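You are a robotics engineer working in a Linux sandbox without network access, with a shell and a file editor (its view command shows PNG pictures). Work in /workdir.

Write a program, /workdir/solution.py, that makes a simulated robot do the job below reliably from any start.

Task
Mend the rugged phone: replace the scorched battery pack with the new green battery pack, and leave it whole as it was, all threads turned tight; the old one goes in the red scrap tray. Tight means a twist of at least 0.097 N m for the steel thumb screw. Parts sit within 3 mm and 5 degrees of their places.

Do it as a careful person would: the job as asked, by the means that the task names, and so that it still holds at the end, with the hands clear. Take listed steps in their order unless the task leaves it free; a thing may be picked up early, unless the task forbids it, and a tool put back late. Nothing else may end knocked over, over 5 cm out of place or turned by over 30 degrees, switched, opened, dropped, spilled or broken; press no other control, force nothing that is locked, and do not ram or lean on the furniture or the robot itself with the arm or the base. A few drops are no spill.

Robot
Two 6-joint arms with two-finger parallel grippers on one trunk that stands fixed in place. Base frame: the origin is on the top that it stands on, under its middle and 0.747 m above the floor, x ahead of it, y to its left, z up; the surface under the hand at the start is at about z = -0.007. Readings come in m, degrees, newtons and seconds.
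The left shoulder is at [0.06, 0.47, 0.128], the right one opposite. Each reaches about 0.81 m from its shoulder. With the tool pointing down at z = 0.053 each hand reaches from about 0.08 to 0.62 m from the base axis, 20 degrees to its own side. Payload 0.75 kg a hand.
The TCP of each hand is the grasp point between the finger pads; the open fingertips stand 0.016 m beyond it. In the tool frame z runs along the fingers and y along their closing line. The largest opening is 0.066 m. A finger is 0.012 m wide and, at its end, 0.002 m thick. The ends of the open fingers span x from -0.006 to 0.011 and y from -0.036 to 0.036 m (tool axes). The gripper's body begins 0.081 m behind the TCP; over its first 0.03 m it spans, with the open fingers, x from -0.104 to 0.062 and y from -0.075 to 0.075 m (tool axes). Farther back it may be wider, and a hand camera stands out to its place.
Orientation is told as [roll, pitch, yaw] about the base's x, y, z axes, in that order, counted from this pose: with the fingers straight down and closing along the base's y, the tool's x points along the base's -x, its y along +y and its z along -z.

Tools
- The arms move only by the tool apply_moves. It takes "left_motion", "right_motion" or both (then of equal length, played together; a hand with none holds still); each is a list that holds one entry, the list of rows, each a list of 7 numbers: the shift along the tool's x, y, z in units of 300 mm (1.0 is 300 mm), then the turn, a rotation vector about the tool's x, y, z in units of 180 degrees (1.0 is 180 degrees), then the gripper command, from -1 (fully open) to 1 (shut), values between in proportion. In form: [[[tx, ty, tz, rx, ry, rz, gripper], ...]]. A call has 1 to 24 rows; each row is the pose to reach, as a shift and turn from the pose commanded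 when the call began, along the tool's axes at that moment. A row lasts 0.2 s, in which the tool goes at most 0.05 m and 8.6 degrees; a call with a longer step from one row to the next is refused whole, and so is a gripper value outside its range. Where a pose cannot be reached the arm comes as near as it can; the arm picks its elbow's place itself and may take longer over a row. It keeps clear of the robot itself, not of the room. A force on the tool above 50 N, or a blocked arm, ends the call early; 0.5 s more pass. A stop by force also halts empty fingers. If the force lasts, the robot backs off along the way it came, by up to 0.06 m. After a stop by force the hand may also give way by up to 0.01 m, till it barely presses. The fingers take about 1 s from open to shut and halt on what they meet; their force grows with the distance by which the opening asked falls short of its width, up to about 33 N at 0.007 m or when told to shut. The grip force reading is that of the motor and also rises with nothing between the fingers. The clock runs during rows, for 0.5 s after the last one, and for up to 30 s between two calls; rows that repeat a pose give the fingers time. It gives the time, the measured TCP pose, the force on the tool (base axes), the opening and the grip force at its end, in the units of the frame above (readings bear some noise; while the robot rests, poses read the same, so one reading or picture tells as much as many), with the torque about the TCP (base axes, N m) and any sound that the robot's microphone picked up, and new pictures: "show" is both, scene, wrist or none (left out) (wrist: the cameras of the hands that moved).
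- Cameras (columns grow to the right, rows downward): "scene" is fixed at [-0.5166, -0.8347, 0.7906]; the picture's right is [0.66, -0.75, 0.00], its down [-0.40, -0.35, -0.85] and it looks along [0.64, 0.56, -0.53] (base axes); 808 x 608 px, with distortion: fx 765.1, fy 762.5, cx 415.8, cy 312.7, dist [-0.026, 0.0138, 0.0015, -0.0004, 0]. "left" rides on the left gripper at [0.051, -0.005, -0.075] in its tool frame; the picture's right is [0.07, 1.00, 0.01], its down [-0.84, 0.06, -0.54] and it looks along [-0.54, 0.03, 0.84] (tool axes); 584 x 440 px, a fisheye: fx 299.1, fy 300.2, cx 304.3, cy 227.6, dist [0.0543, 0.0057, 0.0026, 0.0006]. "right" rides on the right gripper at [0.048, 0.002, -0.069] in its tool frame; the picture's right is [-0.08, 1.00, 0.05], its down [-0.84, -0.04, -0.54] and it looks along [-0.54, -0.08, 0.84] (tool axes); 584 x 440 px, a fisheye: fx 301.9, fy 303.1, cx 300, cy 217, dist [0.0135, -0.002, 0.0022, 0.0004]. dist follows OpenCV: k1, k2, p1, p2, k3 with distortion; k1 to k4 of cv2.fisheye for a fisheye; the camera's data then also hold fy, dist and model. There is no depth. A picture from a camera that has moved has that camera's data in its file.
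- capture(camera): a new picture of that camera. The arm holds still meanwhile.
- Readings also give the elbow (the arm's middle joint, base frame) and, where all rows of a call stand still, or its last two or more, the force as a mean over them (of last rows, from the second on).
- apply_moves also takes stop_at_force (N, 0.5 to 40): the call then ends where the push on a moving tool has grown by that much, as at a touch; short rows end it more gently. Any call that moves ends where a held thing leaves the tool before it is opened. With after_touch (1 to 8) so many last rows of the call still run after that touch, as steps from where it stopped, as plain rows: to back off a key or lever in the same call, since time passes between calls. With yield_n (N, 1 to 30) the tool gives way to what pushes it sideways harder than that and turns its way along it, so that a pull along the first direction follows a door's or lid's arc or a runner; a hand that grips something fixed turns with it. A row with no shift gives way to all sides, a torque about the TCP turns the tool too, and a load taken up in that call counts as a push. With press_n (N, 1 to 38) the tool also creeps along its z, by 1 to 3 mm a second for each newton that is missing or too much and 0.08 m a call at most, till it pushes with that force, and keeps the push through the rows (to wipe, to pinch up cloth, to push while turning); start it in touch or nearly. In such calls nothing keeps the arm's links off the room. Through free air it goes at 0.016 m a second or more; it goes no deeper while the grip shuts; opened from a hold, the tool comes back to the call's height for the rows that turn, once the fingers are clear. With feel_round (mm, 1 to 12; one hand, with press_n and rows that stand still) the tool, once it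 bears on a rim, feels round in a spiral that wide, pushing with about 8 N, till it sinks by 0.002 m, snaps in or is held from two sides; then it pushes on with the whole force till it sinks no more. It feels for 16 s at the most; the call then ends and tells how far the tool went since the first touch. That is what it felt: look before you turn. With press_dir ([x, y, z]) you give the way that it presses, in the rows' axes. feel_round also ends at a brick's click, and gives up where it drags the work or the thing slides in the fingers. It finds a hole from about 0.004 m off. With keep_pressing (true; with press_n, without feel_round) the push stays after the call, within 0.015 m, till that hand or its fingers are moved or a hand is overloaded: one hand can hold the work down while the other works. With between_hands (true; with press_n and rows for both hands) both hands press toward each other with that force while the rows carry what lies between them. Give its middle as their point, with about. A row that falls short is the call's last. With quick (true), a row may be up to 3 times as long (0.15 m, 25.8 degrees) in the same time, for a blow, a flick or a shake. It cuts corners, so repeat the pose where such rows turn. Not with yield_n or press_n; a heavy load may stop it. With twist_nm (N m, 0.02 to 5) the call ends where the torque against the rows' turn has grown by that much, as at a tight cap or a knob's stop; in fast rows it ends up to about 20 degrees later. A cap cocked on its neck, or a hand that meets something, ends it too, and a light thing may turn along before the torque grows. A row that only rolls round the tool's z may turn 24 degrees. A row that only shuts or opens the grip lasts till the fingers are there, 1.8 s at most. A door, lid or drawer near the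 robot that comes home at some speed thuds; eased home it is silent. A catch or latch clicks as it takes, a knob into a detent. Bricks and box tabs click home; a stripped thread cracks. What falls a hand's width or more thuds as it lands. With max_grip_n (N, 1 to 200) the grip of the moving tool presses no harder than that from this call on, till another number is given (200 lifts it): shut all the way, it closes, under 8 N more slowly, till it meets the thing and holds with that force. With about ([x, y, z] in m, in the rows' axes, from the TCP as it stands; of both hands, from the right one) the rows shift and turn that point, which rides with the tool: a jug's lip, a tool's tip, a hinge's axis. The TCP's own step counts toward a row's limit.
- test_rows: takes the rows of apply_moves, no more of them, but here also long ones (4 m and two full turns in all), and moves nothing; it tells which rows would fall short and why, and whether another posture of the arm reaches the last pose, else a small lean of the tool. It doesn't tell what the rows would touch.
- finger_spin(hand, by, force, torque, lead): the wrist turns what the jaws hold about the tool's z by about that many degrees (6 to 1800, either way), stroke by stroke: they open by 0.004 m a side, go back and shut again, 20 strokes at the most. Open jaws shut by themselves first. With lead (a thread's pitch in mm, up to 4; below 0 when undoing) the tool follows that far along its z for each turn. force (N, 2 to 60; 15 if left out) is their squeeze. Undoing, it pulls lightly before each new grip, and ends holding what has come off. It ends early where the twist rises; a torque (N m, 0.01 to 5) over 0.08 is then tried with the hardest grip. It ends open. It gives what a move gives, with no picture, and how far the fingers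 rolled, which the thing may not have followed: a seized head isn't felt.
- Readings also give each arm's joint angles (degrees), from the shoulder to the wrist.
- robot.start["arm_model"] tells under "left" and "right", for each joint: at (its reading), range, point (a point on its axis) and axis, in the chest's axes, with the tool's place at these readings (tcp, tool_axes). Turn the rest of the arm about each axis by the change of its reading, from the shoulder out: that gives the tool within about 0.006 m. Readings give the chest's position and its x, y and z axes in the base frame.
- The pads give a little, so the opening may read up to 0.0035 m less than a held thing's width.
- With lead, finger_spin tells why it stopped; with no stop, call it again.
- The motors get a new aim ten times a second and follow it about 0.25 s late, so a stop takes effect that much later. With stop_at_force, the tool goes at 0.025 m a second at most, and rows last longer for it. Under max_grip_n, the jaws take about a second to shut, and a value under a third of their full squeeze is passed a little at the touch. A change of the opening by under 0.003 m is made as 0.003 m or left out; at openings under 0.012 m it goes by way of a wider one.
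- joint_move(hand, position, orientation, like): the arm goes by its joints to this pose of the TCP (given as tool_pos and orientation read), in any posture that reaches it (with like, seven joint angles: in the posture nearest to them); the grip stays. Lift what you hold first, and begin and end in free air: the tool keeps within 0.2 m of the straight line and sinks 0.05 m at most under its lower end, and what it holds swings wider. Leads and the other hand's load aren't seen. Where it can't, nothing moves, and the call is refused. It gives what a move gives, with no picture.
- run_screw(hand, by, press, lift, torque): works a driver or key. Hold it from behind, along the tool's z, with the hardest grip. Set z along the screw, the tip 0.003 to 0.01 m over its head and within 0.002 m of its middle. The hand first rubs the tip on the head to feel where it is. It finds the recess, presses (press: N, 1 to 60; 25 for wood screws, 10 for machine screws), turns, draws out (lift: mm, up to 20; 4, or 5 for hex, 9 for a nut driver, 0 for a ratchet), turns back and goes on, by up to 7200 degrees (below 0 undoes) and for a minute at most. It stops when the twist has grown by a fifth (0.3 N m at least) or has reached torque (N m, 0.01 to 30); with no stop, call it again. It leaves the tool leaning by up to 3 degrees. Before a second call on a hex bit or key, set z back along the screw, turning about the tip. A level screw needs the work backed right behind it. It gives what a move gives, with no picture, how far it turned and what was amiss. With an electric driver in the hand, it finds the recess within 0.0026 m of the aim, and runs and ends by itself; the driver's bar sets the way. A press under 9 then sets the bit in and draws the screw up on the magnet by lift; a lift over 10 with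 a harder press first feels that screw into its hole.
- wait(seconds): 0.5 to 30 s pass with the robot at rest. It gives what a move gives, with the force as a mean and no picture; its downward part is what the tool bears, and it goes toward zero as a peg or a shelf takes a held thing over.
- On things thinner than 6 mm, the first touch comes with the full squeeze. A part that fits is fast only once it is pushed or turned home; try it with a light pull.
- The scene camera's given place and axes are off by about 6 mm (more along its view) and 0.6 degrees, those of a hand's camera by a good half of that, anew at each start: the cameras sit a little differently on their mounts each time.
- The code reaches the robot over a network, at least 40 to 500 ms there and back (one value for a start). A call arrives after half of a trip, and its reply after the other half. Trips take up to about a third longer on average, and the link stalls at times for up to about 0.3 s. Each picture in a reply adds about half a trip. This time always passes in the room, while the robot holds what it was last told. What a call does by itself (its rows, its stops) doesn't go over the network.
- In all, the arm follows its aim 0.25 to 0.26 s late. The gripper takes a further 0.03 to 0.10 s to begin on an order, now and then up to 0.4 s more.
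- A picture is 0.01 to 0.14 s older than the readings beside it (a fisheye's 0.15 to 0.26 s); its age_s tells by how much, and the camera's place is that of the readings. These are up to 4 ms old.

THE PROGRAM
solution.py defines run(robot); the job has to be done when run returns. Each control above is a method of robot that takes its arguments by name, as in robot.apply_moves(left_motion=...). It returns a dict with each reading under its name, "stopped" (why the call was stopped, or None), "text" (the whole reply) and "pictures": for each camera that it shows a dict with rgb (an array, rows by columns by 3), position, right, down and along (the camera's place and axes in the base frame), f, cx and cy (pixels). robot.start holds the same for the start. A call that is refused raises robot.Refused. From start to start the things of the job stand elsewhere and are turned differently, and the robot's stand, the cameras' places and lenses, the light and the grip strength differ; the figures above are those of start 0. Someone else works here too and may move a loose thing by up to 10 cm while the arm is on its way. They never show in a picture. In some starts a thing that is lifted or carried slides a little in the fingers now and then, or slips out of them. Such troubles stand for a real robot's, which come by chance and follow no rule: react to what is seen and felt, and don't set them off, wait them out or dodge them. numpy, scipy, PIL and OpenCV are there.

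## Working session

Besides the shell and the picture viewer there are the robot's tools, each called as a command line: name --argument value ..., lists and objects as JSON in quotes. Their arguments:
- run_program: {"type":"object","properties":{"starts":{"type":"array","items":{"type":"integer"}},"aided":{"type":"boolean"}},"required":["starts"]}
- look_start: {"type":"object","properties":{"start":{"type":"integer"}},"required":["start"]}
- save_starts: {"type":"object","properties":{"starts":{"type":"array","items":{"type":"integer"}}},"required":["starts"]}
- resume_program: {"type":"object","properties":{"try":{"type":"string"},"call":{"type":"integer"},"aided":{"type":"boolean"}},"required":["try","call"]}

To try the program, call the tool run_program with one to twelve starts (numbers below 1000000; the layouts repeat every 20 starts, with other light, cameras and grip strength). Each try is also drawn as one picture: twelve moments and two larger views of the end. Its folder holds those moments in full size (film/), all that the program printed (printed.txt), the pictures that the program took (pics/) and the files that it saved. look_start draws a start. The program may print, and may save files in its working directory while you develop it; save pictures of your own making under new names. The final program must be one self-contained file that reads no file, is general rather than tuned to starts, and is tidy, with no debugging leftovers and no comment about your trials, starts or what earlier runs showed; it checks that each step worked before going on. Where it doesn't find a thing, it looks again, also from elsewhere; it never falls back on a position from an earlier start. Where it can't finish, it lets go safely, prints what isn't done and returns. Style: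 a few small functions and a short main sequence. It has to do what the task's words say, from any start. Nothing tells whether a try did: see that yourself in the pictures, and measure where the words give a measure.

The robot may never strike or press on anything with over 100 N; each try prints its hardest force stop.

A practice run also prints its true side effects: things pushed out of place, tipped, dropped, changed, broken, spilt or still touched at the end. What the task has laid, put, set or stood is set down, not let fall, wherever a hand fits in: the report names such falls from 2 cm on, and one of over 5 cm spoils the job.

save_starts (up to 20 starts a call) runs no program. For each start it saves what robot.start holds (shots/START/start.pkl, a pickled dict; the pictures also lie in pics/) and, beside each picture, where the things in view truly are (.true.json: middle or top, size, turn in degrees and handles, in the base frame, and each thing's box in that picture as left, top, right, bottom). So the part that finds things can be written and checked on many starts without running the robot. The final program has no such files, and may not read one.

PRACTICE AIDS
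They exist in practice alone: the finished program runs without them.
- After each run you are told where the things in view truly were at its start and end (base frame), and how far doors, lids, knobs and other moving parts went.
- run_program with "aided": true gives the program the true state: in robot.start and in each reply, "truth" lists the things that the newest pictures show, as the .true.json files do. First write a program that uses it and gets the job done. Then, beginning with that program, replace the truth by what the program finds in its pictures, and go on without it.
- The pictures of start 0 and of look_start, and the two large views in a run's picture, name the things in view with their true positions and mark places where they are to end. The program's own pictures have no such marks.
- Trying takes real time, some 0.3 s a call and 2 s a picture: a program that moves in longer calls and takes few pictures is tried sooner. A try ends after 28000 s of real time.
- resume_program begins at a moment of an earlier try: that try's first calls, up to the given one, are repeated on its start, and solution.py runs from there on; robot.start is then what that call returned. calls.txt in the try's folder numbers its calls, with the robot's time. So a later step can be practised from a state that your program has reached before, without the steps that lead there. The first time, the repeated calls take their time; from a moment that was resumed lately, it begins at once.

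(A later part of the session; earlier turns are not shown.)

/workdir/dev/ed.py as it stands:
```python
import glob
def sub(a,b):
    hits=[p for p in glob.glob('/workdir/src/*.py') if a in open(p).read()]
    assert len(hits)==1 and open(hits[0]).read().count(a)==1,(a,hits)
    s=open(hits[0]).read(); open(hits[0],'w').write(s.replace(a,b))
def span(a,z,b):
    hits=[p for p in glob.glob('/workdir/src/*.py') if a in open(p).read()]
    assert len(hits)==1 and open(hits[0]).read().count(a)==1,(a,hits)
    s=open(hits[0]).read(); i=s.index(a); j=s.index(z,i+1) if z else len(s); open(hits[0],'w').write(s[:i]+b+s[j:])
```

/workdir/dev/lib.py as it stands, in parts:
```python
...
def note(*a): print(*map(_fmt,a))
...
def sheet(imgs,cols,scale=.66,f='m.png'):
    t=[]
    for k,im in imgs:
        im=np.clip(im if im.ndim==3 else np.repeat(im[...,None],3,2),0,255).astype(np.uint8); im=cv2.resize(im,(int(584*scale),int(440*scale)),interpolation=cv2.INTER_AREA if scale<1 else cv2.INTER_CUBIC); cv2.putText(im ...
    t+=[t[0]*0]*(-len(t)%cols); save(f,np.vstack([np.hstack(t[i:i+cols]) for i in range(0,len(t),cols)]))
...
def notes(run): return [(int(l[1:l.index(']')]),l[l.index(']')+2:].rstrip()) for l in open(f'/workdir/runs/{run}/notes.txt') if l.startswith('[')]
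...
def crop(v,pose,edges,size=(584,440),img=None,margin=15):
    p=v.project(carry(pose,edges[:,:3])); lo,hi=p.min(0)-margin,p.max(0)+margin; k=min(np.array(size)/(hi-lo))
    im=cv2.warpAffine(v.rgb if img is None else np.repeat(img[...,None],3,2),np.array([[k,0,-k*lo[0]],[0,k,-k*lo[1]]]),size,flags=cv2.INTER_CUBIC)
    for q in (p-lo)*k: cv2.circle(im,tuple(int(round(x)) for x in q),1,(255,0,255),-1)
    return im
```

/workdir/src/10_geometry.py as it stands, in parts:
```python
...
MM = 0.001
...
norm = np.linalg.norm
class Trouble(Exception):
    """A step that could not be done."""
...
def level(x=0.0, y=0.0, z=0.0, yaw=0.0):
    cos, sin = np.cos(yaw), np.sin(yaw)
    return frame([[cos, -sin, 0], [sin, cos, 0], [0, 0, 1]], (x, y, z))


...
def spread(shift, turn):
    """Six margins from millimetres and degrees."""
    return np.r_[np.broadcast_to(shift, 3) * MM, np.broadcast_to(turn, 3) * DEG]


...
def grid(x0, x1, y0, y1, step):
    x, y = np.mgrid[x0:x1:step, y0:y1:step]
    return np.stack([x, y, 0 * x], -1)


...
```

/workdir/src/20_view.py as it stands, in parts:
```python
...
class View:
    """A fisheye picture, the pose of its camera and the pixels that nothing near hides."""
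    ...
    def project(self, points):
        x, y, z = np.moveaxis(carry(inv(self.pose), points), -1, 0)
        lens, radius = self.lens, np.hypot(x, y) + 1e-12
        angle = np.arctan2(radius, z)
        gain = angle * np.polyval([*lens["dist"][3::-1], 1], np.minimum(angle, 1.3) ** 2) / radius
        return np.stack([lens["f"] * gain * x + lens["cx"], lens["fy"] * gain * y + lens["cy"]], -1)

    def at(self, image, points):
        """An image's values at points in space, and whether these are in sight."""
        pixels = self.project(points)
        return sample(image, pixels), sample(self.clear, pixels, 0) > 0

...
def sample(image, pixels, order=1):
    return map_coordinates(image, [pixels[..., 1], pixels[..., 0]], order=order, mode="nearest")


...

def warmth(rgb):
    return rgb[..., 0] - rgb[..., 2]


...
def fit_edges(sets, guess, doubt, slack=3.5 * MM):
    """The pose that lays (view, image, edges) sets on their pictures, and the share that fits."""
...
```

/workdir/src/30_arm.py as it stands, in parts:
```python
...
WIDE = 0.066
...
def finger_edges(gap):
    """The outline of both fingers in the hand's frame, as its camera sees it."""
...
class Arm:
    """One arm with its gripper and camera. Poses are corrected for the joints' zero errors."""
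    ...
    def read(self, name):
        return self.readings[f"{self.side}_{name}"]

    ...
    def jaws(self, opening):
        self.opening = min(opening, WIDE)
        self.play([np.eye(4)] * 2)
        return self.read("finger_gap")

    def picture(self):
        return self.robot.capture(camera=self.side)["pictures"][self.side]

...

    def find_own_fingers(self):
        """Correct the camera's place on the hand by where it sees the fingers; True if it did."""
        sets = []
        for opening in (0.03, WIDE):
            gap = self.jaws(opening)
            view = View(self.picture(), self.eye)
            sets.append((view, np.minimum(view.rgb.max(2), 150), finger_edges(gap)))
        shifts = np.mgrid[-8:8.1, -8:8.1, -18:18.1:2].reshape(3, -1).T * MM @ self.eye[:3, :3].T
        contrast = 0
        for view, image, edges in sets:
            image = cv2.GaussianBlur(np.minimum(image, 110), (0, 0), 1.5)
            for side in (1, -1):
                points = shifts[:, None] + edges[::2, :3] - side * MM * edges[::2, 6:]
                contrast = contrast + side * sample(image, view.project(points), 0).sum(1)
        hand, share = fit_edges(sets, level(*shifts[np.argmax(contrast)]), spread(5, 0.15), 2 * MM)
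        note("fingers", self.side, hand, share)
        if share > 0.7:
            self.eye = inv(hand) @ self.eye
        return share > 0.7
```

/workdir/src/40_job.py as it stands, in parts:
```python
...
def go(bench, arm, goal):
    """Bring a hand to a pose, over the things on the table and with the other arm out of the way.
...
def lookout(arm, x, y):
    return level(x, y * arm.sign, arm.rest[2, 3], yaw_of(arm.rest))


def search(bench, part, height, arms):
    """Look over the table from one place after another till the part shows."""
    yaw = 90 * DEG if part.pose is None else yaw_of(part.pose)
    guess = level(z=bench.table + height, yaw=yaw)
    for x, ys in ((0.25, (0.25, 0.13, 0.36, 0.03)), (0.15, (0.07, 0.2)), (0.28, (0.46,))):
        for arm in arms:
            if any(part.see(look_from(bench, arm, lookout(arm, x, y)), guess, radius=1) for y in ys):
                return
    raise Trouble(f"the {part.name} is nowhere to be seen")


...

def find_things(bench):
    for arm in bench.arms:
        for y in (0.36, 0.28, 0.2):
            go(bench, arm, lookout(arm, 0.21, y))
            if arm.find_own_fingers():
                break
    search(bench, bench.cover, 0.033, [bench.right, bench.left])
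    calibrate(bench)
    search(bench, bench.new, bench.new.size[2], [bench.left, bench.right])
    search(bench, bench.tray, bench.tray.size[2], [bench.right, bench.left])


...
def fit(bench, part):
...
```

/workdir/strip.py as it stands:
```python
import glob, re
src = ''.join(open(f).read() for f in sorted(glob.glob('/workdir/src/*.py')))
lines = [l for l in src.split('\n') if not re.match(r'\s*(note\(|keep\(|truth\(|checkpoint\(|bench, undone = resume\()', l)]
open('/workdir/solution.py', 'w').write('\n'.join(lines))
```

```bash
cd /workdir && cat dev/lib.py | head -40; cat dev/fing.py | head -60; python - <<'EOF'
import cv2, numpy as np
ims=[cv2.imread(f'/workdir/runs/051_start602/pics/{n}.png') for n in ('012_right','015_right','018_right','021_right','005_left','007_left')]
cv2.imwrite('/workdir/pics/f602.png', np.vstack([np.hstack(ims[i:i+2]) for i in (0,2,4)]))
EOF
```

```text
import glob, pickle, sys
for f in sorted(glob.glob('/workdir/src/*.py')): exec(open(f).read())
np.set_printoptions(precision=4, suppress=True, linewidth=200)
def _fmt(a):
    if isinstance(a, np.ndarray) and a.shape == (4, 4):
        return '<%.1f %.1f %.1f|%.1f %.1f %.1f>' % (*a[:3, 3] * 1000, *Rotation.from_matrix(a[:3, :3]).as_euler('xyz', degrees=True))
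    if isinstance(a, (float, np.floating)): return '%.4g' % a
    return str(a)
def note(*a): print(*map(_fmt,a))
def keep(*a): pass
def save(f,img): cv2.imwrite('/workdir/pics/'+f,np.clip(img[...,::-1] if img.ndim==3 else img,0,255).astype(np.uint8))
class views(dict):
    def __init__(s,run): super().__init__({r[0]:r[1:] for r in pickle.load(open(f'/workdir/runs/{run}/views.pkl','rb'))})
    def __getitem__(s,n):
        lens,pose,clear=dict.__getitem__(s,n); v=View({**lens,'rgb':cv2.imdecode(lens['rgb'],1)},pose); v.clear=np.unpackbits(clear).reshape(v.clear.shape); return v
def sheet(imgs,cols,scale=.66,f='m.png'):
    t=[]
    for k,im in imgs:
        im=np.clip(im if im.ndim==3 else np.repeat(im[...,None],3,2),0,255).astype(np.uint8); im=cv2.resize(im,(int(584*scale),int(440*scale)),interpolation=cv2.INTER_AREA if scale<1 else cv2.INTER_CUBIC); cv2.putText(im,str(k),(3,14),0,.5,(255,0,255),1); t.append(im)
    t+=[t[0]*0]*(-len(t)%cols); save(f,np.vstack([np.hstack(t[i:i+cols]) for i in range(0,len(t),cols)]))
class _Rb: start=pickle.load(open('/workdir/shots/0/start.pkl','rb')); Refused=KeyError
import re
def parse_pose(s):
    v=[float(x) for x in re.search(r'<(.*?)>',s).group(1).replace('|',' ').split()]
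    return frame(Rotation.from_euler('xyz',v[3:],degrees=True).as_matrix(),np.array(v[:3])*MM)
def notes(run): return [(int(l[1:l.index(']')]),l[l.index(']')+2:].rstrip()) for l in open(f'/workdir/runs/{run}/notes.txt') if l.startswith('[')]
def cal(run):
    l=[l for n,l in notes(run) if l.startswith('cal ')][-1]; return parse_pose(l),float(l.split('>')[1].split()[0])
def crop(v,pose,edges,size=(584,440),img=None,margin=15):
    p=v.project(carry(pose,edges[:,:3])); lo,hi=p.min(0)-margin,p.max(0)+margin; k=min(np.array(size)/(hi-lo))
    im=cv2.warpAffine(v.rgb if img is None else np.repeat(img[...,None],3,2),np.array([[k,0,-k*lo[0]],[0,k,-k*lo[1]]]),size,flags=cv2.INTER_CUBIC)
    for q in (p-lo)*k: cv2.circle(im,tuple(int(round(x)) for x in q),1,(255,0,255),-1)
    return im
import sys; sys.path.insert(0,'/workdir/dev')
from vis import *
from scipy.sparse import lil_matrix
hands=[]
for s in range(20):
    for h in ('left','right'):
        if s in (0,9,10,12):
            sh=list(shots(load(f'003_start{s}'),h))[:5]; views=[(p,o[h+'_finger_gap']) for i,p,o in sh]; o=sh[0][2]; p=sh[0][1]
        else:
            o=pickle.load(open(f'shots/{s}/start.pkl','rb')); p=o['pictures'][h]; views=[(p,o[h+'_finger_gap'])]
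        hands.append(dict(s=s,h=h,C_T=inv(campose(p))@toolpose(o,h),views=[(p,g,np.minimum(p['rgb'].max(2),150).astype(np.float32)) for p,g in views],v=np.zeros(6)))
def edges(G,gap):
    A=np.array([G[0],G[1],G[2]]); C=np.array([G[3],G[4],G[5]]); B=np.array([G[6],G[7],-45]); D=np.array([G[8],G[9],14]); E=np.array([G[10],G[11],-22])
    out=[]
    for a,b,n,k,lo,hi in ((A,B,(-1,0,0),30,.04,1),(A,C,(0,0,1),10,.15,.85),(D,E,(.7,.7,0),20,.02,1)):
        P=(a+np.linspace(lo,hi,k)[:,None]*(b-a))/1000+[0,gap/2,0]
        out.append(np.hstack([P,np.tile((b-a)/np.linalg.norm(b-a),(k,1)),np.tile(np.array(n)+[0,-1*(n[1]==0),0],(k,1))]))
    e=np.vstack(out); return np.vstack([e,e*([1,-1,1]*3)])
G=np.array([-3.1-1,-0.3,14.9,6.1-1,0,16.1,-25,6,6.5-1,2,15.7-1,10.4])
grid=np.stack(np.meshgrid(*[np.arange(-10,10.1,1)/1000]*3),-1).reshape(-1,3)
def coarse(H,sub):
    p,g,f=H['views'][0]; E=edges(G,g)[sub][::2]; f=cv2.GaussianBlur(np.minimum(f,100),(0,0),1.5); sc=0
    for sg in (1,-1):
        uv=proj(p,ap(H['C_T'],grid[:,None]+E[None,:,:3]+sg*0.001*E[None,:,6:9]))
        sc=sc+sg*map_coordinates(f,[uv[...,1],uv[...,0]],order=0,mode='nearest')
    H['v']=np.r_[grid[np.argmax(sc.sum(1))],0,0,0]
for H in hands: coarse(H,np.r_[0:120])
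for it,w in enumerate((6,5,4,4,3,3,2,2)):
    if it==3:
        for H in hands: coarse(H,np.r_[0:120])
    obs=[(k,p,g,*search(p,-f,H['C_T']@twist(H['v']),edges(G,g),w)) for k,H in enumerate(hands) for p,g,f in H['views']]
    def f(x):
        r=[np.sum((proj(p,ap(hands[k]['C_T']@twist(x[12+6*k:18+6*k]/1000),edges(x,g)[ok,:3]))-hit[ok])*n[ok],1) for k,p,g,hit,n,ok in obs]
        r=np.concatenate(r); c=w/6; r=np.sign(r)*c*np.sqrt(np.log1p((r/c)**2))/c*.3
        return np.r_[r,(x[12:].reshape(-1,6)/[3,3,3,5,5,5]).ravel()]
    ks=np.concatenate([np.full(ok.sum(),k) for k,p,g,hit,n,ok in obs]+[np.repeat(np.arange(40),6)])
    sp=np.zeros((len(ks),252),bool); sp[:,:12]=1
    for j in range(6): sp[np.arange(len(ks)),12+6*ks+j]=1
    r=least_squares(f,np.r_[G,np.concatenate([H['v'] for H in hands])*1000],jac_sparsity=sp,x_scale='jac',max_nfev=25,tr_options=dict(atol=1e-10,btol=1e-10,maxiter=2000))
    G=r.x[:12]
    for k,H in enumerate(hands): H['v']=r.x[12+6*k:18+6*k]/1000
    print(w,np.round(G,2),np.median(abs(r.fun[:-240]))*w/6/.3)
V=np.array([H['v'] for H in hands]); print(V.std(0)*([1000]*3+[57.3]*3),abs(V).max(0)*([1000]*3+[57.3]*3))
print([round(np.median(abs(r.fun[:-240][ks[:-240]==k])),2) for k in range(40)])
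for H in hands:
    if len(H['views'])>1: print(H['s'],H['h'],np.round(H['v']*([1000]*3+[57.3]*3),2))
pickle.dump({(H['s'],H['h']):(H['C_T'],H['v']) for H in hands},open('/tmp/he.pkl','wb'))
```

View /workdir/pics/f602.png

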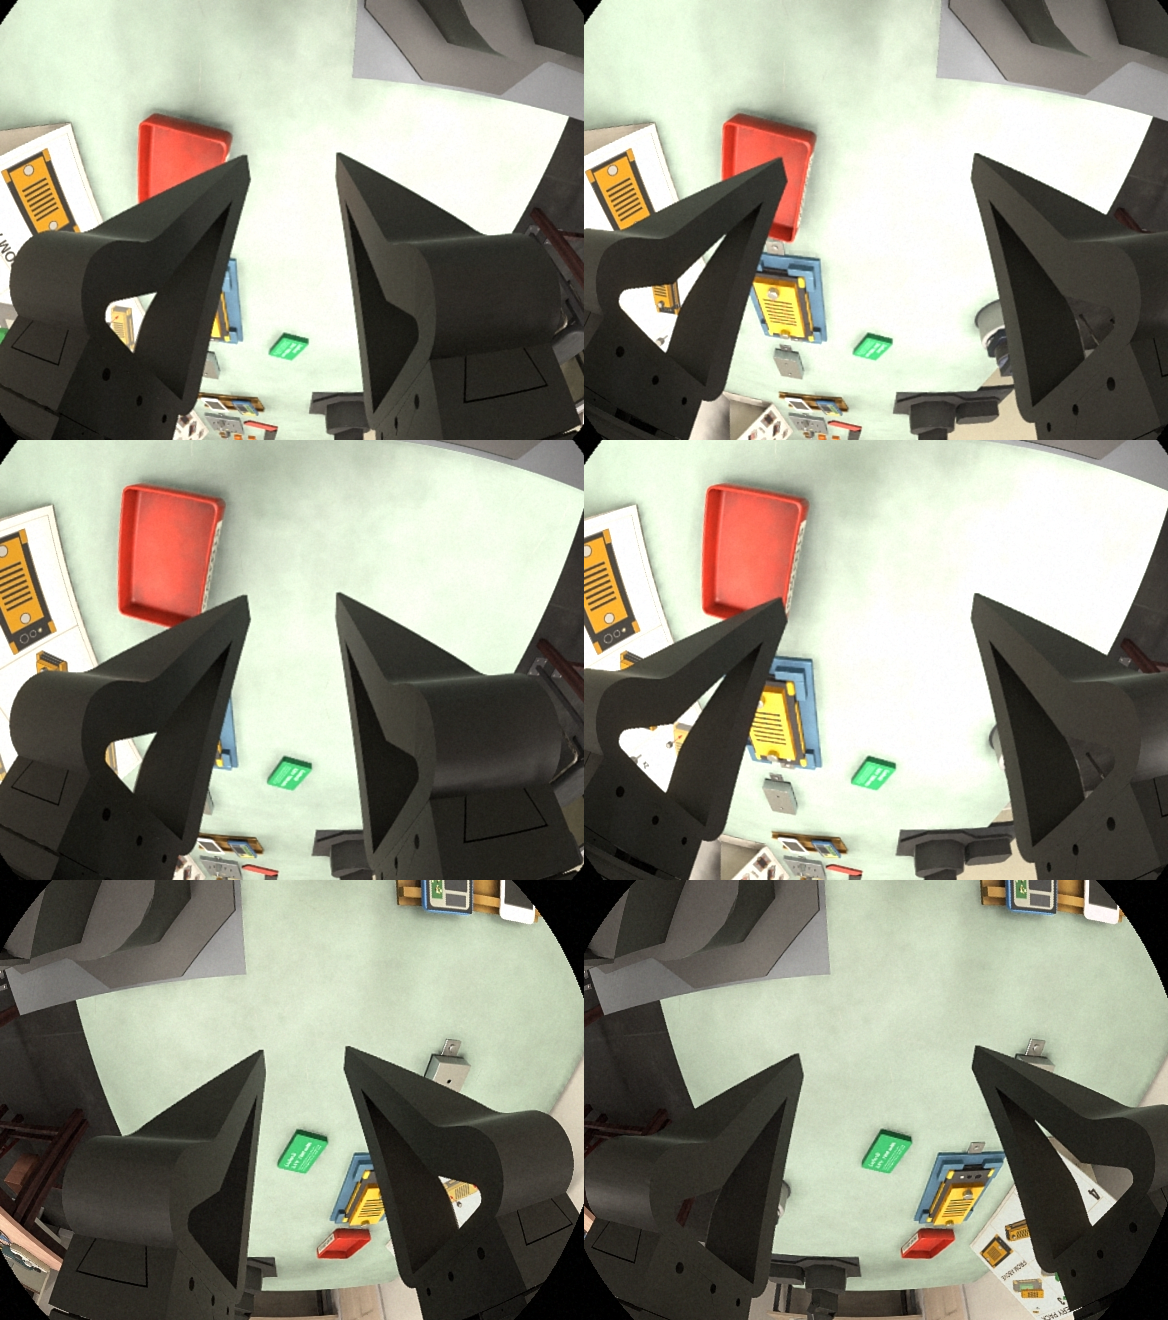

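```bash
cd /workdir && cat > dev/f2.py <<'EOF'
exec(open('/workdir/dev/lib.py').read())
import json, os
def load(run, side):
    start, log = pickle.load(open(f'/workdir/runs/{run}/log.pkl','rb'))
    arm = Arm(None, side, dict(start))
    files = sorted(f for f in glob.glob(f'/workdir/runs/{run}/pics/*_{side}.png') if len(os.path.basename(f).split('_')[0])==3)[1:]
    gaps=[]; g=None
    for n,kw,o in log:
        g=o.get(side+'_finger_gap',g)
        if n=='capture' and kw['camera']==side: gaps.append(g)
    pics=[]
    for f,g in list(zip(files,gaps))[:6]:
        pics.append(({**start['pictures'][side],'rgb':cv2.imread(f)[...,::-1]},g))
    return arm,pics
def coarse(arm,sets,R=(8,8,18)):
    shifts = np.mgrid[-R[0]:R[0]+.1, -R[1]:R[1]+.1, -R[2]:R[2]+.1:2].reshape(3, -1).T * MM @ arm.eye[:3, :3].T
    contrast = 0
    for view, image, edges in sets:
        image = cv2.GaussianBlur(np.minimum(image, 110), (0, 0), 1.5)
        for side in (1, -1):
            points = shifts[:, None] + edges[::2, :3] - side * MM * edges[::2, 6:]
            contrast = contrast + side * sample(image, view.project(points), 0).sum(1)
    return shifts[np.argmax(contrast)], contrast
def mksets(arm,pics,cap=150):
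    sets=[]
    for p,g in pics:
        v=View(p,arm.eye); sets.append((v,np.minimum(v.rgb.max(2),cap),finger_edges(g)))
    return sets
if __name__=='__main__':
    arm,pics=load('051_start602','right'); print([g for p,g in pics]); note(arm.eye); print({k:v for k,v in pics[0][0].items() if k!='rgb'})
    ims=[]
    for k in (0,2,4):
        sets=mksets(arm,pics[k:k+2])
        s,c=coarse(arm,sets); print(s/MM, s@arm.eye[:3,:3]/MM)
        hand,share=fit_edges(sets,level(*s),spread(5,.15),2*MM); note(hand,share)
        if k==0:
            ims+=[('fit',crop(v,hand,e)) for v,_,e in sets]
        for d in (.15,.5,2):
            h2,sh=fit_edges(sets,hand,spread(5,d),2*MM); note('  again',d,h2,sh)
        if k==0:
            ims+=[('again',crop(v,h2,e)) for v,_,e in sets]
    sheet(ims,2,1,'m.png')
EOF
python dev/f2.py
```

```text
[0.03, 0.066, 0.03, 0.066, 0.03, 0.066]
<-48.3 6.9 84.7|141.2 3.9 86.5>
{'position': array([ 0.2476, -0.1864,  0.3541]), 'right': array([ 0.0539,  0.9949, -0.085 ]), 'down': array([0.7895, 0.0096, 0.6137]), 'along': array([ 0.6114, -0.1002, -0.785 ]), 'f': 301.6, 'cx': 295.1, 'cy': 218.8, 'fy': 302.7, 'dist': array([0.0214, 0.0032, 0.0056, 0.0006]), 'model': 'fisheye', 'age_s': 0.202}
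[ 2.222  -2.0046  2.011 ] [-2.  3.  0.]
<3.6 -2.2 -0.2|0.1 0.0 -0.3> 0.3975
  again 0.15 <5.1 -3.6 -4.9|-0.0 -0.0 -0.3> 0.9713
  again 0.5 <3.7 -1.8 -0.4|-0.2 -0.1 -1.1> 0.5328
  again 2 <3.7 -1.9 -0.5|-0.4 -0.2 -1.2> 0.4959
[ 2.222  -2.0046  2.011 ] [-2.  3.  0.]
<4.4 -3.0 -3.1|0.1 -0.0 -0.3> 0.6434
  again 0.15 <5.1 -3.6 -5.1|0.0 -0.0 -0.3> 0.9877
  again 0.5 <5.2 -3.6 -5.1|-0.1 -0.1 -0.4> 0.9877
  again 2 <5.2 -3.6 -5.1|-0.1 -0.1 -0.4> 0.9877
[ 2.222  -2.0046  2.011 ] [-2.  3.  0.]
<3.3 -1.9 0.9|0.0 -0.0 -0.2> 0.4385
  again 0.15 <5.1 -3.6 -5.1|-0.0 -0.0 -0.3> 0.9549
  again 0.5 <3.6 -1.9 -0.5|-0.4 0.1 -1.2> 0.4795
  again 2 <3.6 -1.9 -0.6|-0.6 0.1 -1.4> 0.4795
```

View /workdir/pics/m.png

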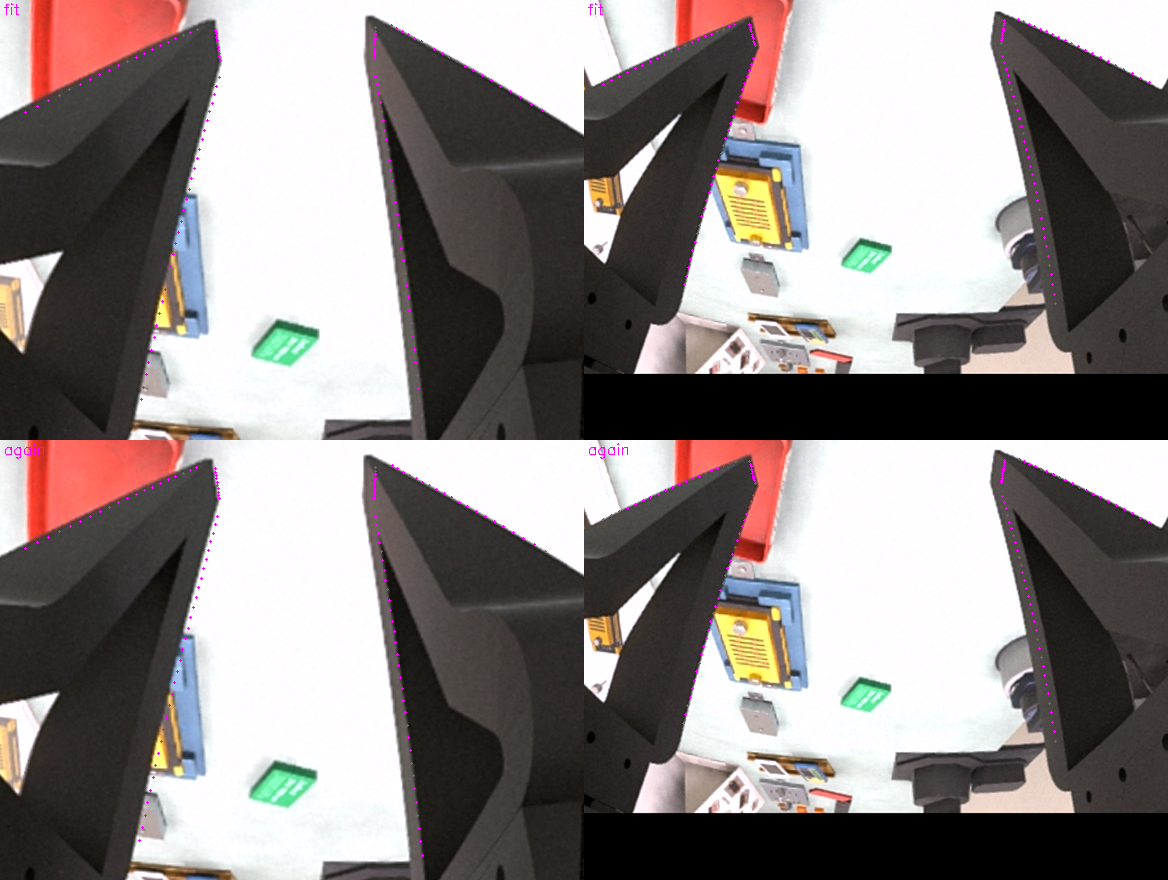

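```bash
cd /workdir && cat > dev/f3.py <<'EOF'
__name__='x'
exec(open('/workdir/dev/f2.py').read())
import time
def old(arm,pics):
    sets=mksets(arm,pics); s,c=coarse(arm,sets)
    return fit_edges(sets,level(*s),spread(5,.15),2*MM)
def new(arm,pics):
    sets=[]
    for p,g in pics:
        view=View(p,arm.eye); light=view.rgb.max(-1)
        sets.append((view,np.minimum(200*light/np.percentile(light,85),150),finger_edges(g)))
    fits=[]
    for depth in range(-15,16,5):
        shifts=(grid(-9,9.1,-9,9.1,1)+[0,0,depth])*MM@arm.eye[:3,:3].T
        contrast=sum(side*sample(image,view.project(shifts[:,None]+edges[:,:3]-side*MM*edges[:,6:])).sum(1) for view,image,edges in sets for side in (1,-1))
        fits.append(fit_edges(sets,level(*shifts[np.argmax(contrast)]),spread(5,.15),2*MM))
    new.n=sum(f[1]>.85 for f in fits)
    return max(fits,key=lambda f:f[1])
seen=set(); rows=[]
for r in sorted(glob.glob('/workdir/runs/0[345]*/log.pkl'))[::-1]:
    run=r.split('/')[-2]; st=run.split('_')[1]
    if st in seen or not any(l.startswith('fingers') for n,l in notes(run)[:3]): continue
    seen.add(st)
    for side in ('left','right'):
        try: arm,pics=load(run,side)
        except Exception as e: print(run,e); continue
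        if len(pics)<2: continue
        pics=pics[:2]; p85=np.percentile(pics[0][0]['rgb'].max(-1),85)
        h0,s0=old(arm,pics); t=time.time(); h1,s1=new(arm,pics); t=time.time()-t; n=new.n
        out=[]
        for gain in (.55,1.45):
            pp=[({**p,'rgb':np.clip(p['rgb']*gain,0,255).astype(np.uint8)},g) for p,g in pics]
            h,s=new(arm,pp); out+=[s,norm((h-h1)[:3,3])/MM,new.n]
        rows.append([p85,s0,s1,n,*((h1-h0)[:3,3]/MM),*out,*(h1[:3,3]@arm.eye[:3,:3]/MM),t])
        if s1<.91 or n<3 or norm((h1-h0)[:3,3])>.3*MM or min(out[0],out[3])<.88: print(run,side,np.round(rows[-1],2))
rows=np.array(rows); print(len(rows))
for q in (0,5,50,95,100): print(q,np.round(np.percentile(rows,q,axis=0),2))
EOF
timeout 560 python dev/f3.py
```

```text
Traceback (most recent call last):
  File "/workdir/dev/f3.py", line 29, in <module>
    h0,s0=old(arm,pics); t=time.time(); h1,s1=new(arm,pics); t=time.time()-t; n=new.n
                                              ~~~^^^^^^^^^^
  File "/workdir/dev/f3.py", line 15, in new
    contrast=sum(side*sample(image,view.project(shifts[:,None]+edges[:,:3]-side*MM*edges[:,6:])).sum(1) for view,image,edges in sets for side in (1,-1))
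  File "/workdir/dev/f3.py", line 15, in <genexpr>
    contrast=sum(side*sample(image,view.project(shifts[:,None]+edges[:,:3]-side*MM*edges[:,6:])).sum(1) for view,image,edges in sets for side in (1,-1))
                                                ~~~~~~~~~~~~~~^~~~~~~~~~~~
ValueError: operands could not be broadcast together with shapes (19,1,19,3) (122,3) 
```

```bash
cd /workdir && sed -i 's/shifts=(grid(-9,9.1,-9,9.1,1)+/shifts=(grid(-9,9.1,-9,9.1,1).reshape(-1,3)+/' dev/f3.py && timeout 570 python -u dev/f3.py
```

```text
051_start602 right [255.     0.4    0.98   3.     1.65  -1.49  -5.28   0.98   0.02   3.     0.98   0.55   4.    -2.94   0.72   7.83   0.23]
049_start517 left [153.     0.97   0.97   4.    -0.07  -0.01   0.39   0.97   0.01   4.     0.97   0.     4.     2.35  -1.17   2.28   0.23]
049_start517 right [157.     0.99   0.99   4.    -0.08   0.03   0.36   0.99   0.     4.     0.99   0.     4.     0.27   0.28   3.85   0.24]
049_start515 right [173.     0.98   0.97   5.    -0.06   0.03   0.3    0.97   0.     5.     0.98   0.02   5.    -0.11  -3.28   1.66   0.24]
049_start508 left [166.     0.94   0.94   5.    -0.07  -0.02   0.31   0.94   0.01   5.     0.94   0.01   5.     1.54   2.39  -2.4    0.23]
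049_start508 right [155.     0.97   0.97   4.    -0.11   0.01   0.41   0.97   0.     4.     0.97   0.     4.    -0.2    0.44   4.53   0.24]
049_start505 right [141.     0.97   0.97   5.    -0.14   0.03   0.61   0.97   0.02   5.     0.97   0.     5.    -0.03  -0.33   1.78   0.24]
049_start500 left [148.     0.98   0.97   3.    -0.1   -0.05   0.45   0.97   0.     3.     0.97   0.     3.     3.08   2.39   9.21   0.24]
049_start500 right [171.     0.95   0.96   4.    -0.09   0.04   0.35   0.96   0.02   4.     0.96   0.     4.    -0.98  -1.73   3.25   0.23]
045_start419 right [165.     0.96   0.96   6.    -0.07   0.02   0.39   0.96   0.     6.     0.96   0.     6.     2.19   0.46  -3.51   0.23]
045_start416 right [150.     0.91   0.9    3.    -0.13   0.05   0.48   0.9    0.02   3.     0.9    0.     3.     0.51   2.24   7.2    0.24]
045_start403 left [168.     0.98   0.99   4.    -0.06  -0.02   0.33   0.99   0.     4.     0.99   0.     4.     3.71  -3.2    0.86   0.26]
045_start403 right [144.     0.94   0.95   5.    -0.09  -0.06   0.49   0.95   0.02   5.     0.95   0.     5.     5.26  -4.17   0.37   0.25]
045_start402 right [214.     0.98   0.98   2.     0.02  -0.    -0.12   0.98   0.     2.     0.98   0.22   3.     1.56  -2.86  12.22   0.25]
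044_start314 left [158.     0.96   0.96   6.    -0.06  -0.02   0.36   0.97   0.01   6.     0.96   0.     6.    -0.4    0.39  -5.94   0.26]
044_start314 right [159.     0.97   0.97   4.    -0.09   0.03   0.44   0.97   0.01   5.     0.97   0.     4.     1.22  -1.72   2.3    0.24]
044_start312 left [154.     0.96   0.96   5.    -0.09  -0.     0.49   0.96   0.     5.     0.95   0.02   5.    -0.18   2.41   1.94   0.26]
044_start310 left [145.     0.99   0.98   4.    -0.23  -0.06   0.81   0.98   0.02   4.     0.98   0.01   4.     0.23   3.03   3.13   0.24]
044_start307 right [220.     0.96   0.97   5.     0.06   0.    -0.35   0.97   0.     5.     0.97   0.27   5.     3.61  -1.61  -6.95   0.26]
044_start304 left [160.     0.98   0.97   5.    -0.05  -0.02   0.35   0.98   0.03   5.     0.97   0.     5.     0.89  -2.78  -3.5    0.25]
044_start300 right [174.     0.97   0.96   4.    -0.07   0.01   0.41   0.96   0.     4.     0.96   0.     4.    -1.47   0.26   3.32   0.26]
043_start3 right [166.     0.96   0.95   4.    -0.07   0.04   0.45   0.95   0.01   4.     0.95   0.     4.    -1.81  -2.86   3.66   0.24]
043_start215 left [165.     0.97   0.98   4.    -0.06  -0.01   0.36   0.98   0.01   4.     0.98   0.     4.    -1.29  -2.74   7.13   0.25]
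043_start206 right [245.     0.98   0.97   6.     0.09   0.02  -0.45   0.97   0.01   6.     0.98   0.46   5.     3.88   1.08  -1.22   0.23]
039_start6 right [255.     0.97   0.96   4.     0.09   0.01  -0.44   0.96   0.     4.     0.97   0.45   4.     2.42   2.58   5.95   0.23]
031_start219 right [169.     0.97   0.96   4.    -0.05   0.01   0.32   0.96   0.     4.     0.96   0.01   4.     3.04   0.12   4.01   0.24]
031_start216 left [152.     0.98   0.98   4.    -0.07  -0.03   0.39   0.98   0.     4.     0.98   0.     4.    -0.91  -1.38   2.87   0.24]
031_start213 right [151.     0.93   0.93   4.    -0.08   0.08   0.5    0.93   0.02   4.     0.93   0.01   4.    -1.06  -4.21   3.68   0.23]
031_start203 left [242.     0.46   0.97   5.     2.91   1.97  -8.47   0.97   0.01   5.     0.97   0.42   5.     2.93   1.17  -0.38   0.24]
031_start203 right [254.     0.95   0.97   5.     0.09  -0.05  -0.47   0.97   0.01   5.     0.96   0.41   5.    -1.02  -0.93 -11.28   0.25]
108
0 [141.     0.4    0.9    2.    -0.23  -1.49  -8.47   0.9    0.     2.     0.9    0.     3.    -4.44  -5.79 -11.28   0.22]
5 [151.     0.92   0.94   3.    -0.09  -0.04  -0.33   0.93   0.     3.     0.93   0.     3.    -3.18  -4.02  -5.14   0.23]
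50 [184.5    0.97   0.97   5.    -0.02  -0.     0.11   0.97   0.     5.     0.97   0.01   5.     0.31   0.12   1.68   0.25]
95 [237.65   0.98   0.98   6.     0.07   0.03   0.47   0.98   0.02   6.     0.99   0.36   6.     3.79   3.8    7.63   0.27]
100 [255.     0.99   0.99   6.     2.91   1.97   0.81   0.99   0.03   6.     0.99   0.55   6.     6.15   5.54  12.22   0.3 ]
```

```bash
cd /workdir && python - <<'EOF'
exec(open('/workdir/dev/ed.py').read())
span('''    def find_own_fingers(self):''', '''        note("fingers"''', '''    def find_own_fingers(self):
        """Correct the camera's place on the hand by where it sees the fingers; True if it did."""
        def fit_from(depth):
            shifts = (grid(-9, 10, -9, 10, 1).reshape(-1, 1, 3) + [0, 0, depth]) * MM @ self.eye[:3, :3].T
            contrast = sum(side * view.at(image, shifts + edges[:, :3] - side * MM * edges[:, 6:])[0].sum(1)
                           for view, image, edges in sets for side in (1, -1))
            return fit_edges(sets, level(*shifts[contrast.argmax(), 0]), spread(5, 0.15), 2 * MM)

        sets = []
        for opening in (0.03, WIDE):
            gap = self.jaws(opening)
            view = View(self.picture(), self.eye)
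            sets.append((view, silhouette(view.rgb), finger_edges(gap)))
        hand, share = max(map(fit_from, range(-16, 17, 4)), key=lambda fit: fit[1])
''')
sub('''def warmth(rgb):''', '''def silhouette(rgb):
    """Dark things against an even ground, whatever the exposure."""
    light = rgb.max(-1)
    return np.minimum(200 * light / np.percentile(light, 85), 150)


def warmth(rgb):''')
sub('''def find_things(bench):
    for arm in bench.arms:
        for y in (0.36, 0.28, 0.2):
            go(bench, arm, lookout(arm, 0.21, y))
            if arm.find_own_fingers():
                break
''', '''def find_things(bench):
    for arm in bench.arms:
        find_fingers(bench, arm)
''')
sub('''def search(bench, part, height, arms):''', '''def find_fingers(bench, arm):
    for y in (0.36, 0.28, 0.2):
        go(bench, arm, lookout(arm, 0.21, y))
        if arm.find_own_fingers():
            return
    raise Trouble(f"the {arm.side} camera does not make out its fingers")


def search(bench, part, height, arms):''')
EOF
sed -n '/def find_own_fingers/,$p' src/30_arm.py
python - <<'EOF'
for r in ('050_start611','051_start611'):
    L=[l.split() for l in open(f'/workdir/runs/{r}/calls.txt')]
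    print(r,' '.join(l[0] for l in L if l[3]=='capture'))
EOF
grep "===" runs/051_start611/notes.txt; grep -h -i "TROUBLE.*blocked" runs/0[34]*/notes.txt | wc -l;  grep -i "TROUBLE.*blocked" runs/0[345]*/notes.txt | cut -c1-120
```

```text
    def find_own_fingers(self):
        """Correct the camera's place on the hand by where it sees the fingers; True if it did."""
        def fit_from(depth):
            shifts = (grid(-9, 10, -9, 10, 1).reshape(-1, 1, 3) + [0, 0, depth]) * MM @ self.eye[:3, :3].T
            contrast = sum(side * view.at(image, shifts + edges[:, :3] - side * MM * edges[:, 6:])[0].sum(1)
                           for view, image, edges in sets for side in (1, -1))
            return fit_edges(sets, level(*shifts[contrast.argmax(), 0]), spread(5, 0.15), 2 * MM)

        sets = []
        for opening in (0.03, WIDE):
            gap = self.jaws(opening)
            view = View(self.picture(), self.eye)
            sets.append((view, silhouette(view.rgb), finger_edges(gap)))
        hand, share = max(map(fit_from, range(-16, 17, 4)), key=lambda fit: fit[1])
        note("fingers", self.side, hand, share)
        if share > 0.7:
            self.eye = inv(hand) @ self.eye
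        return share > 0.7


050_start611 4 6 10 12 14 16 18 20 22 24 27 29 31 33 35 37 40 42 44 157 159 237 239 340 342 344 346 350 352 357 359 363 366 378 380 384 386 390 392 395 398 401 413 416 419 421 424 429 431 435 439 446 450 452 454 456 458 460 462 464 466 467 471 473 475 479 483 485 487 489 491 493 495 497 499 501 503 504 515 517 519 521 523 525 527 529 534 536 541 547 551 553 555 557 559 561 563 565 567 569 571 573 580 582 584 629 631 719 721 775
051_start611 4 6 10 12 14 16 18 20 22 24 27 29 31 33 35 37 40 42 44 139 143 145 249 252 254 256 258 262 264 269 271 274 276 278 288 291 293 297 299 304 306 309 311 313 316 326 329 332 335 337 340 345 347 351 355 359 363 365 367 369 371 373 374 380 384 386 388 390 392 394 396 399 404 406 410 413 417 419 423 427 431 433 435 437 439 441 443 445 447 449 451 453 458 461 463 465 482 484 486 503 505 507 559 562 564 641 644 646 709 712 717
[40] === next ['undo the right screw'] t 58.5
[139] === next ['undo the left screw'] t 273.7
[249] === next ['take the cover off'] t 502.9
[288] === next ['put the scorched pack in the tray'] t 554.8
[329] === next ['fit the new pack'] t 603.8
[384] === next ['put the cover on'] t 674.5
[461] === next ['start the right screw'] t 758.9
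[559] === next ['tighten the left screw'] t 908.8
[641] === next ['tighten the right screw'] t 1078
[709] === next ['check the cover'] t 1205
[712] === next [] t 1211
0
```

```bash
cd /workdir && awk 'NR>=160 && NR<=240 {printf "%s:%.1f ", $1, $2-p} {p=$2}' runs/050_start611/calls.txt; echo; cat > solution.py <<'EOF'
def run(robot):
    print(robot.start["text"])
    o = robot.capture(camera="left")
    for t in o.get("truth") or []:
        if any(k in t["name"] for k in ("screw", "cover", "rugged", "leaflet")): print({k: v for k, v in t.items() if k in ("name", "centre", "yaw", "tilt")})
    robot.capture(camera="scene")
    raise SystemExit
EOF
```

```text
160:1.8 161:1.3 162:1.2 163:1.2 164:1.2 165:1.2 166:1.2 167:2.1 168:1.2 169:1.2 170:1.3 171:3.8 172:1.2 173:2.4 174:1.2 175:1.3 176:1.4 177:3.4 178:1.2 179:2.4 180:1.1 181:1.0 182:1.2 183:1.4 184:6.1 185:1.2 186:2.4 187:1.2 188:1.2 189:1.3 190:1.4 191:3.8 192:1.2 193:2.4 194:1.2 195:1.3 196:1.2 197:1.3 198:3.4 199:1.2 200:2.4 201:1.5 202:5.0 203:1.2 204:2.4 205:1.5 206:4.6 207:1.2 208:2.5 209:1.2 210:1.2 211:1.4 212:3.4 213:1.3 214:2.4 215:1.2 216:1.4 217:5.0 218:1.3 219:2.4 220:1.2 221:5.0 222:1.2 223:2.4 224:1.3 225:1.4 226:5.4 227:1.2 228:2.4 229:1.7 230:1.4 231:1.3 232:2.0 233:1.7 234:1.0 235:3.0 236:3.0 237:0.2 238:1.8 239:0.1 240:1.8 
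```

resume_program --try "050_start611" --call 232 --aided true

```text
start 611: the program ran to its end; ended at 440 s after 2 calls; force stops 0; side effects: mend screw was turned back after it was tightened; picture: runs/052_start611/film.png
truly, at the start (base frame, m): new green battery pack middle [0.056, 0.266, 0.005], turned -137.0 degrees; yellow battery cover middle [0.243, -0.006, 0.027], turned -95.0 degrees; steel thumb screw middle [0.247, 0.047, 0.03], turned -95.0 degrees; steel thumb screw middle [0.238, -0.06, 0.03], turned -136.0 degrees; red scrap tray top [0.209, -0.239, 0.003], turned -85.0 degrees; leaflet middle [0.46, 0.022, 0.136], turned -93.0 degrees; rugged phone middle [0.244, 0.006, 0.014], turned -95.0 degrees; red scrap tray middle [0.209, -0.239, 0.014], turned -85.0 degrees
truly, at the end (base frame, m): new green battery pack middle [0.056, 0.266, 0.005], turned -137.0 degrees; yellow battery cover middle [0.241, -0.007, 0.027], turned -95.0 degrees; steel thumb screw middle [0.247, 0.047, 0.033], turned -173.0 degrees; steel thumb screw middle [0.237, -0.059, 0.034], turned -170.0 degrees; red scrap tray top [0.209, -0.239, 0.003], turned -85.0 degrees; rugged phone middle [0.243, 0.006, 0.014], turned -95.0 degrees; leaflet middle [0.46, 0.022, 0.136], turned -93.0 degrees; red scrap tray middle [0.209, -0.239, 0.014], turned -85.0 degrees
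time: 439.9
left_tool_pos: [0.2723, 0.0601, 0.0885]
left_orientation: [-1.7, -1.0, 141.5]
left_contact_force: [-0.8, -0.1, -3.2]
left_torque: [-0.07, -0.11, 0.02]
left_finger_gap: 0.0296
left_gripper_force: 0.0
left_joint angles: [63.1, 24.8, 0.0, 82.1, -1.2, 74.7, -155.2]
left_elbow: [0.141, 0.3101, 0.3749]
right_tool_pos: [0.2452, -0.36, 0.2064]
right_orientation: [1.1, 1.0, 91.0]
right_contact_force: [0.6, 0.3, 0.3]
right_torque: [-0.07, 0.04, -0.03]
right_finger_gap: 0.066
right_gripper_force: 0.0
right_joint angles: [30.9, -26.2, 0.0, 119.5, -0.3, 88.2, -60.1]
right_elbow: [-0.008, -0.5109, 0.424]
left joints allow a turn about the tool's z of: [20.0, -330.0]
chest position: [-0.0002, 0.0001, 0.128]
chest axes: [[1.0, 0.0, 0.0], [0.0, 1.0, 0.0], [0.0, 0.0, 1.0]]
stops so far: 1
{'name': 'yellow battery cover', 'centre': [0.241, -0.007, 0.027], 'yaw': -95.0, 'tilt': 0}
{'name': 'steel thumb screw', 'centre': [0.247, 0.047, 0.033], 'yaw': -173.0, 'tilt': 0}
{'name': 'steel thumb screw', 'centre': [0.237, -0.059, 0.034], 'yaw': -170.0, 'tilt': 0}
{'name': 'rugged phone', 'centre': [0.243, 0.006, 0.014], 'yaw': -95.0, 'tilt': 0}
{'name': 'leaflet', 'centre': [0.46, 0.022, 0.136], 'yaw': -93.0, 'tilt': 0}
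```

```bash
cd /workdir && cat > solution.py <<'EOF'
def run(robot):
    print(" | ".join(l for l in robot.start["text"].split("\n") if not l.startswith(("right", "chest"))))
    robot.capture(camera="left")
EOF
```

```text
(no output)
```

resume_program --try "050_start611" --call 228

```text
start 611: the program ran to its end; ended at 434 s after 1 calls; force stops 0; side effects: mend cover is still touched; mend screw is still touched; mend screw was turned back after it was tightened; picture: runs/053_start611/film.png
truly, at the start (base frame, m): new green battery pack middle [0.056, 0.266, 0.005], turned -137.0 degrees; yellow battery cover middle [0.243, -0.006, 0.027], turned -95.0 degrees; steel thumb screw middle [0.247, 0.047, 0.03], turned -95.0 degrees; steel thumb screw middle [0.238, -0.06, 0.03], turned -136.0 degrees; red scrap tray top [0.209, -0.239, 0.003], turned -85.0 degrees; leaflet middle [0.46, 0.022, 0.136], turned -93.0 degrees; rugged phone middle [0.244, 0.006, 0.014], turned -95.0 degrees; red scrap tray middle [0.209, -0.239, 0.014], turned -85.0 degrees
truly, at the end (base frame, m): new green battery pack middle [0.056, 0.266, 0.005], turned -137.0 degrees; yellow battery cover middle [0.241, -0.008, 0.028], turned -96.0 degrees; steel thumb screw middle [0.246, 0.047, 0.034], turned -171.0 degrees; steel thumb screw middle [0.237, -0.06, 0.035], turned -172.0 degrees; red scrap tray top [0.209, -0.239, 0.003], turned -85.0 degrees; rugged phone middle [0.243, 0.005, 0.015], turned -95.0 degrees; leaflet middle [0.46, 0.022, 0.136], turned -93.0 degrees; red scrap tray middle [0.209, -0.239, 0.014], turned -85.0 degrees
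time: 433.5 | left_tool_pos: [0.2767, 0.0607, 0.0502] | left_orientation: [-1.4, -1.0, 143.2] | left_contact_force: [6.1, 0.9, 1.9] | left_torque: [-0.19, -0.18, 0.29] | left_finger_gap: 0.0292 | left_gripper_force: 0.0 | left_joint angles: [62.5, 27.6, 0.0, 85.2, -0.9, 68.7, -154.0] | left_elbow: [0.149, 0.3001, 0.3659] | left joints allow a turn about the tool's z of: [20.0, -330.0]
```

resume_program --try "050_start611" --call 229

```text
start 611: the program ran to its end; ended at 435 s after 1 calls; force stops 0; side effects: mend cover is still touched; mend screw is still touched; mend screw was turned back after it was tightened; picture: runs/054_start611/film.png
truly, at the start (base frame, m): new green battery pack middle [0.056, 0.266, 0.005], turned -137.0 degrees; yellow battery cover middle [0.243, -0.006, 0.027], turned -95.0 degrees; steel thumb screw middle [0.247, 0.047, 0.03], turned -95.0 degrees; steel thumb screw middle [0.238, -0.06, 0.03], turned -136.0 degrees; red scrap tray top [0.209, -0.239, 0.003], turned -85.0 degrees; leaflet middle [0.46, 0.022, 0.136], turned -93.0 degrees; rugged phone middle [0.244, 0.006, 0.014], turned -95.0 degrees; red scrap tray middle [0.209, -0.239, 0.014], turned -85.0 degrees
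truly, at the end (base frame, m): new green battery pack middle [0.056, 0.266, 0.005], turned -137.0 degrees; yellow battery cover middle [0.238, -0.007, 0.033], turned -95.0 degrees; steel thumb screw middle [0.244, 0.047, 0.039], turned 179.0 degrees; steel thumb screw middle [0.233, -0.06, 0.04], turned -171.0 degrees; red scrap tray top [0.209, -0.239, 0.003], turned -85.0 degrees; rugged phone middle [0.243, 0.006, 0.02], turned -95.0 degrees; leaflet middle [0.46, 0.022, 0.136], turned -93.0 degrees; red scrap tray middle [0.209, -0.239, 0.014], turned -85.0 degrees
time: 435.2 | left_tool_pos: [0.2706, 0.0592, 0.0568] | left_orientation: [-1.6, -0.8, 141.6] | left_contact_force: [16.3, -5.0, 3.0] | left_torque: [-0.35, -0.17, 0.28] | left_finger_gap: 0.0281 | left_gripper_force: 0.0 | left_joint angles: [63.3, 26.8, 0.0, 85.3, -1.2, 69.3, -154.7] | left_elbow: [0.145, 0.3021, 0.3689] | left joints allow a turn about the tool's z of: [20.0, -330.0]
```

resume_program --try "050_start611" --call 231

```text
start 611: the program ran to its end; ended at 438 s after 1 calls; force stops 0; side effects: mend screw is still touched; mend screw was turned back after it was tightened; picture: runs/055_start611/film.png
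truly, at the start (base frame, m): new green battery pack middle [0.056, 0.266, 0.005], turned -137.0 degrees; yellow battery cover middle [0.243, -0.006, 0.027], turned -95.0 degrees; steel thumb screw middle [0.247, 0.047, 0.03], turned -95.0 degrees; steel thumb screw middle [0.238, -0.06, 0.03], turned -136.0 degrees; red scrap tray top [0.209, -0.239, 0.003], turned -85.0 degrees; leaflet middle [0.46, 0.022, 0.136], turned -93.0 degrees; rugged phone middle [0.244, 0.006, 0.014], turned -95.0 degrees; red scrap tray middle [0.209, -0.239, 0.014], turned -85.0 degrees
truly, at the end (base frame, m): new green battery pack middle [0.056, 0.266, 0.005], turned -137.0 degrees; yellow battery cover middle [0.239, -0.007, 0.031], turned -95.0 degrees; steel thumb screw middle [0.245, 0.047, 0.037], turned 173.0 degrees; steel thumb screw middle [0.235, -0.06, 0.038], turned -170.0 degrees; red scrap tray top [0.209, -0.239, 0.003], turned -85.0 degrees; rugged phone middle [0.243, 0.006, 0.019], turned -95.0 degrees; leaflet middle [0.46, 0.022, 0.136], turned -93.0 degrees; red scrap tray middle [0.209, -0.239, 0.014], turned -85.0 degrees
time: 437.9 | left_tool_pos: [0.2716, 0.0579, 0.056] | left_orientation: [-1.4, -0.6, 141.5] | left_contact_force: [2.5, -5.2, -0.6] | left_torque: [0.03, 0.03, 0.03] | left_finger_gap: 0.0295 | left_gripper_force: 0.0 | left_joint angles: [63.2, 26.9, 0.0, 85.2, -1.1, 68.9, -154.9] | left_elbow: [0.145, 0.3011, 0.3689] | left joints allow a turn about the tool's z of: [20.0, -330.0] | stops so far: 1 | stopped in row 4 (left hand): the arm was blocked (hand on something outside); the commanded pose is now the measured one
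```

```bash
cd /workdir && python strip.py
```

```text
(no output)
```

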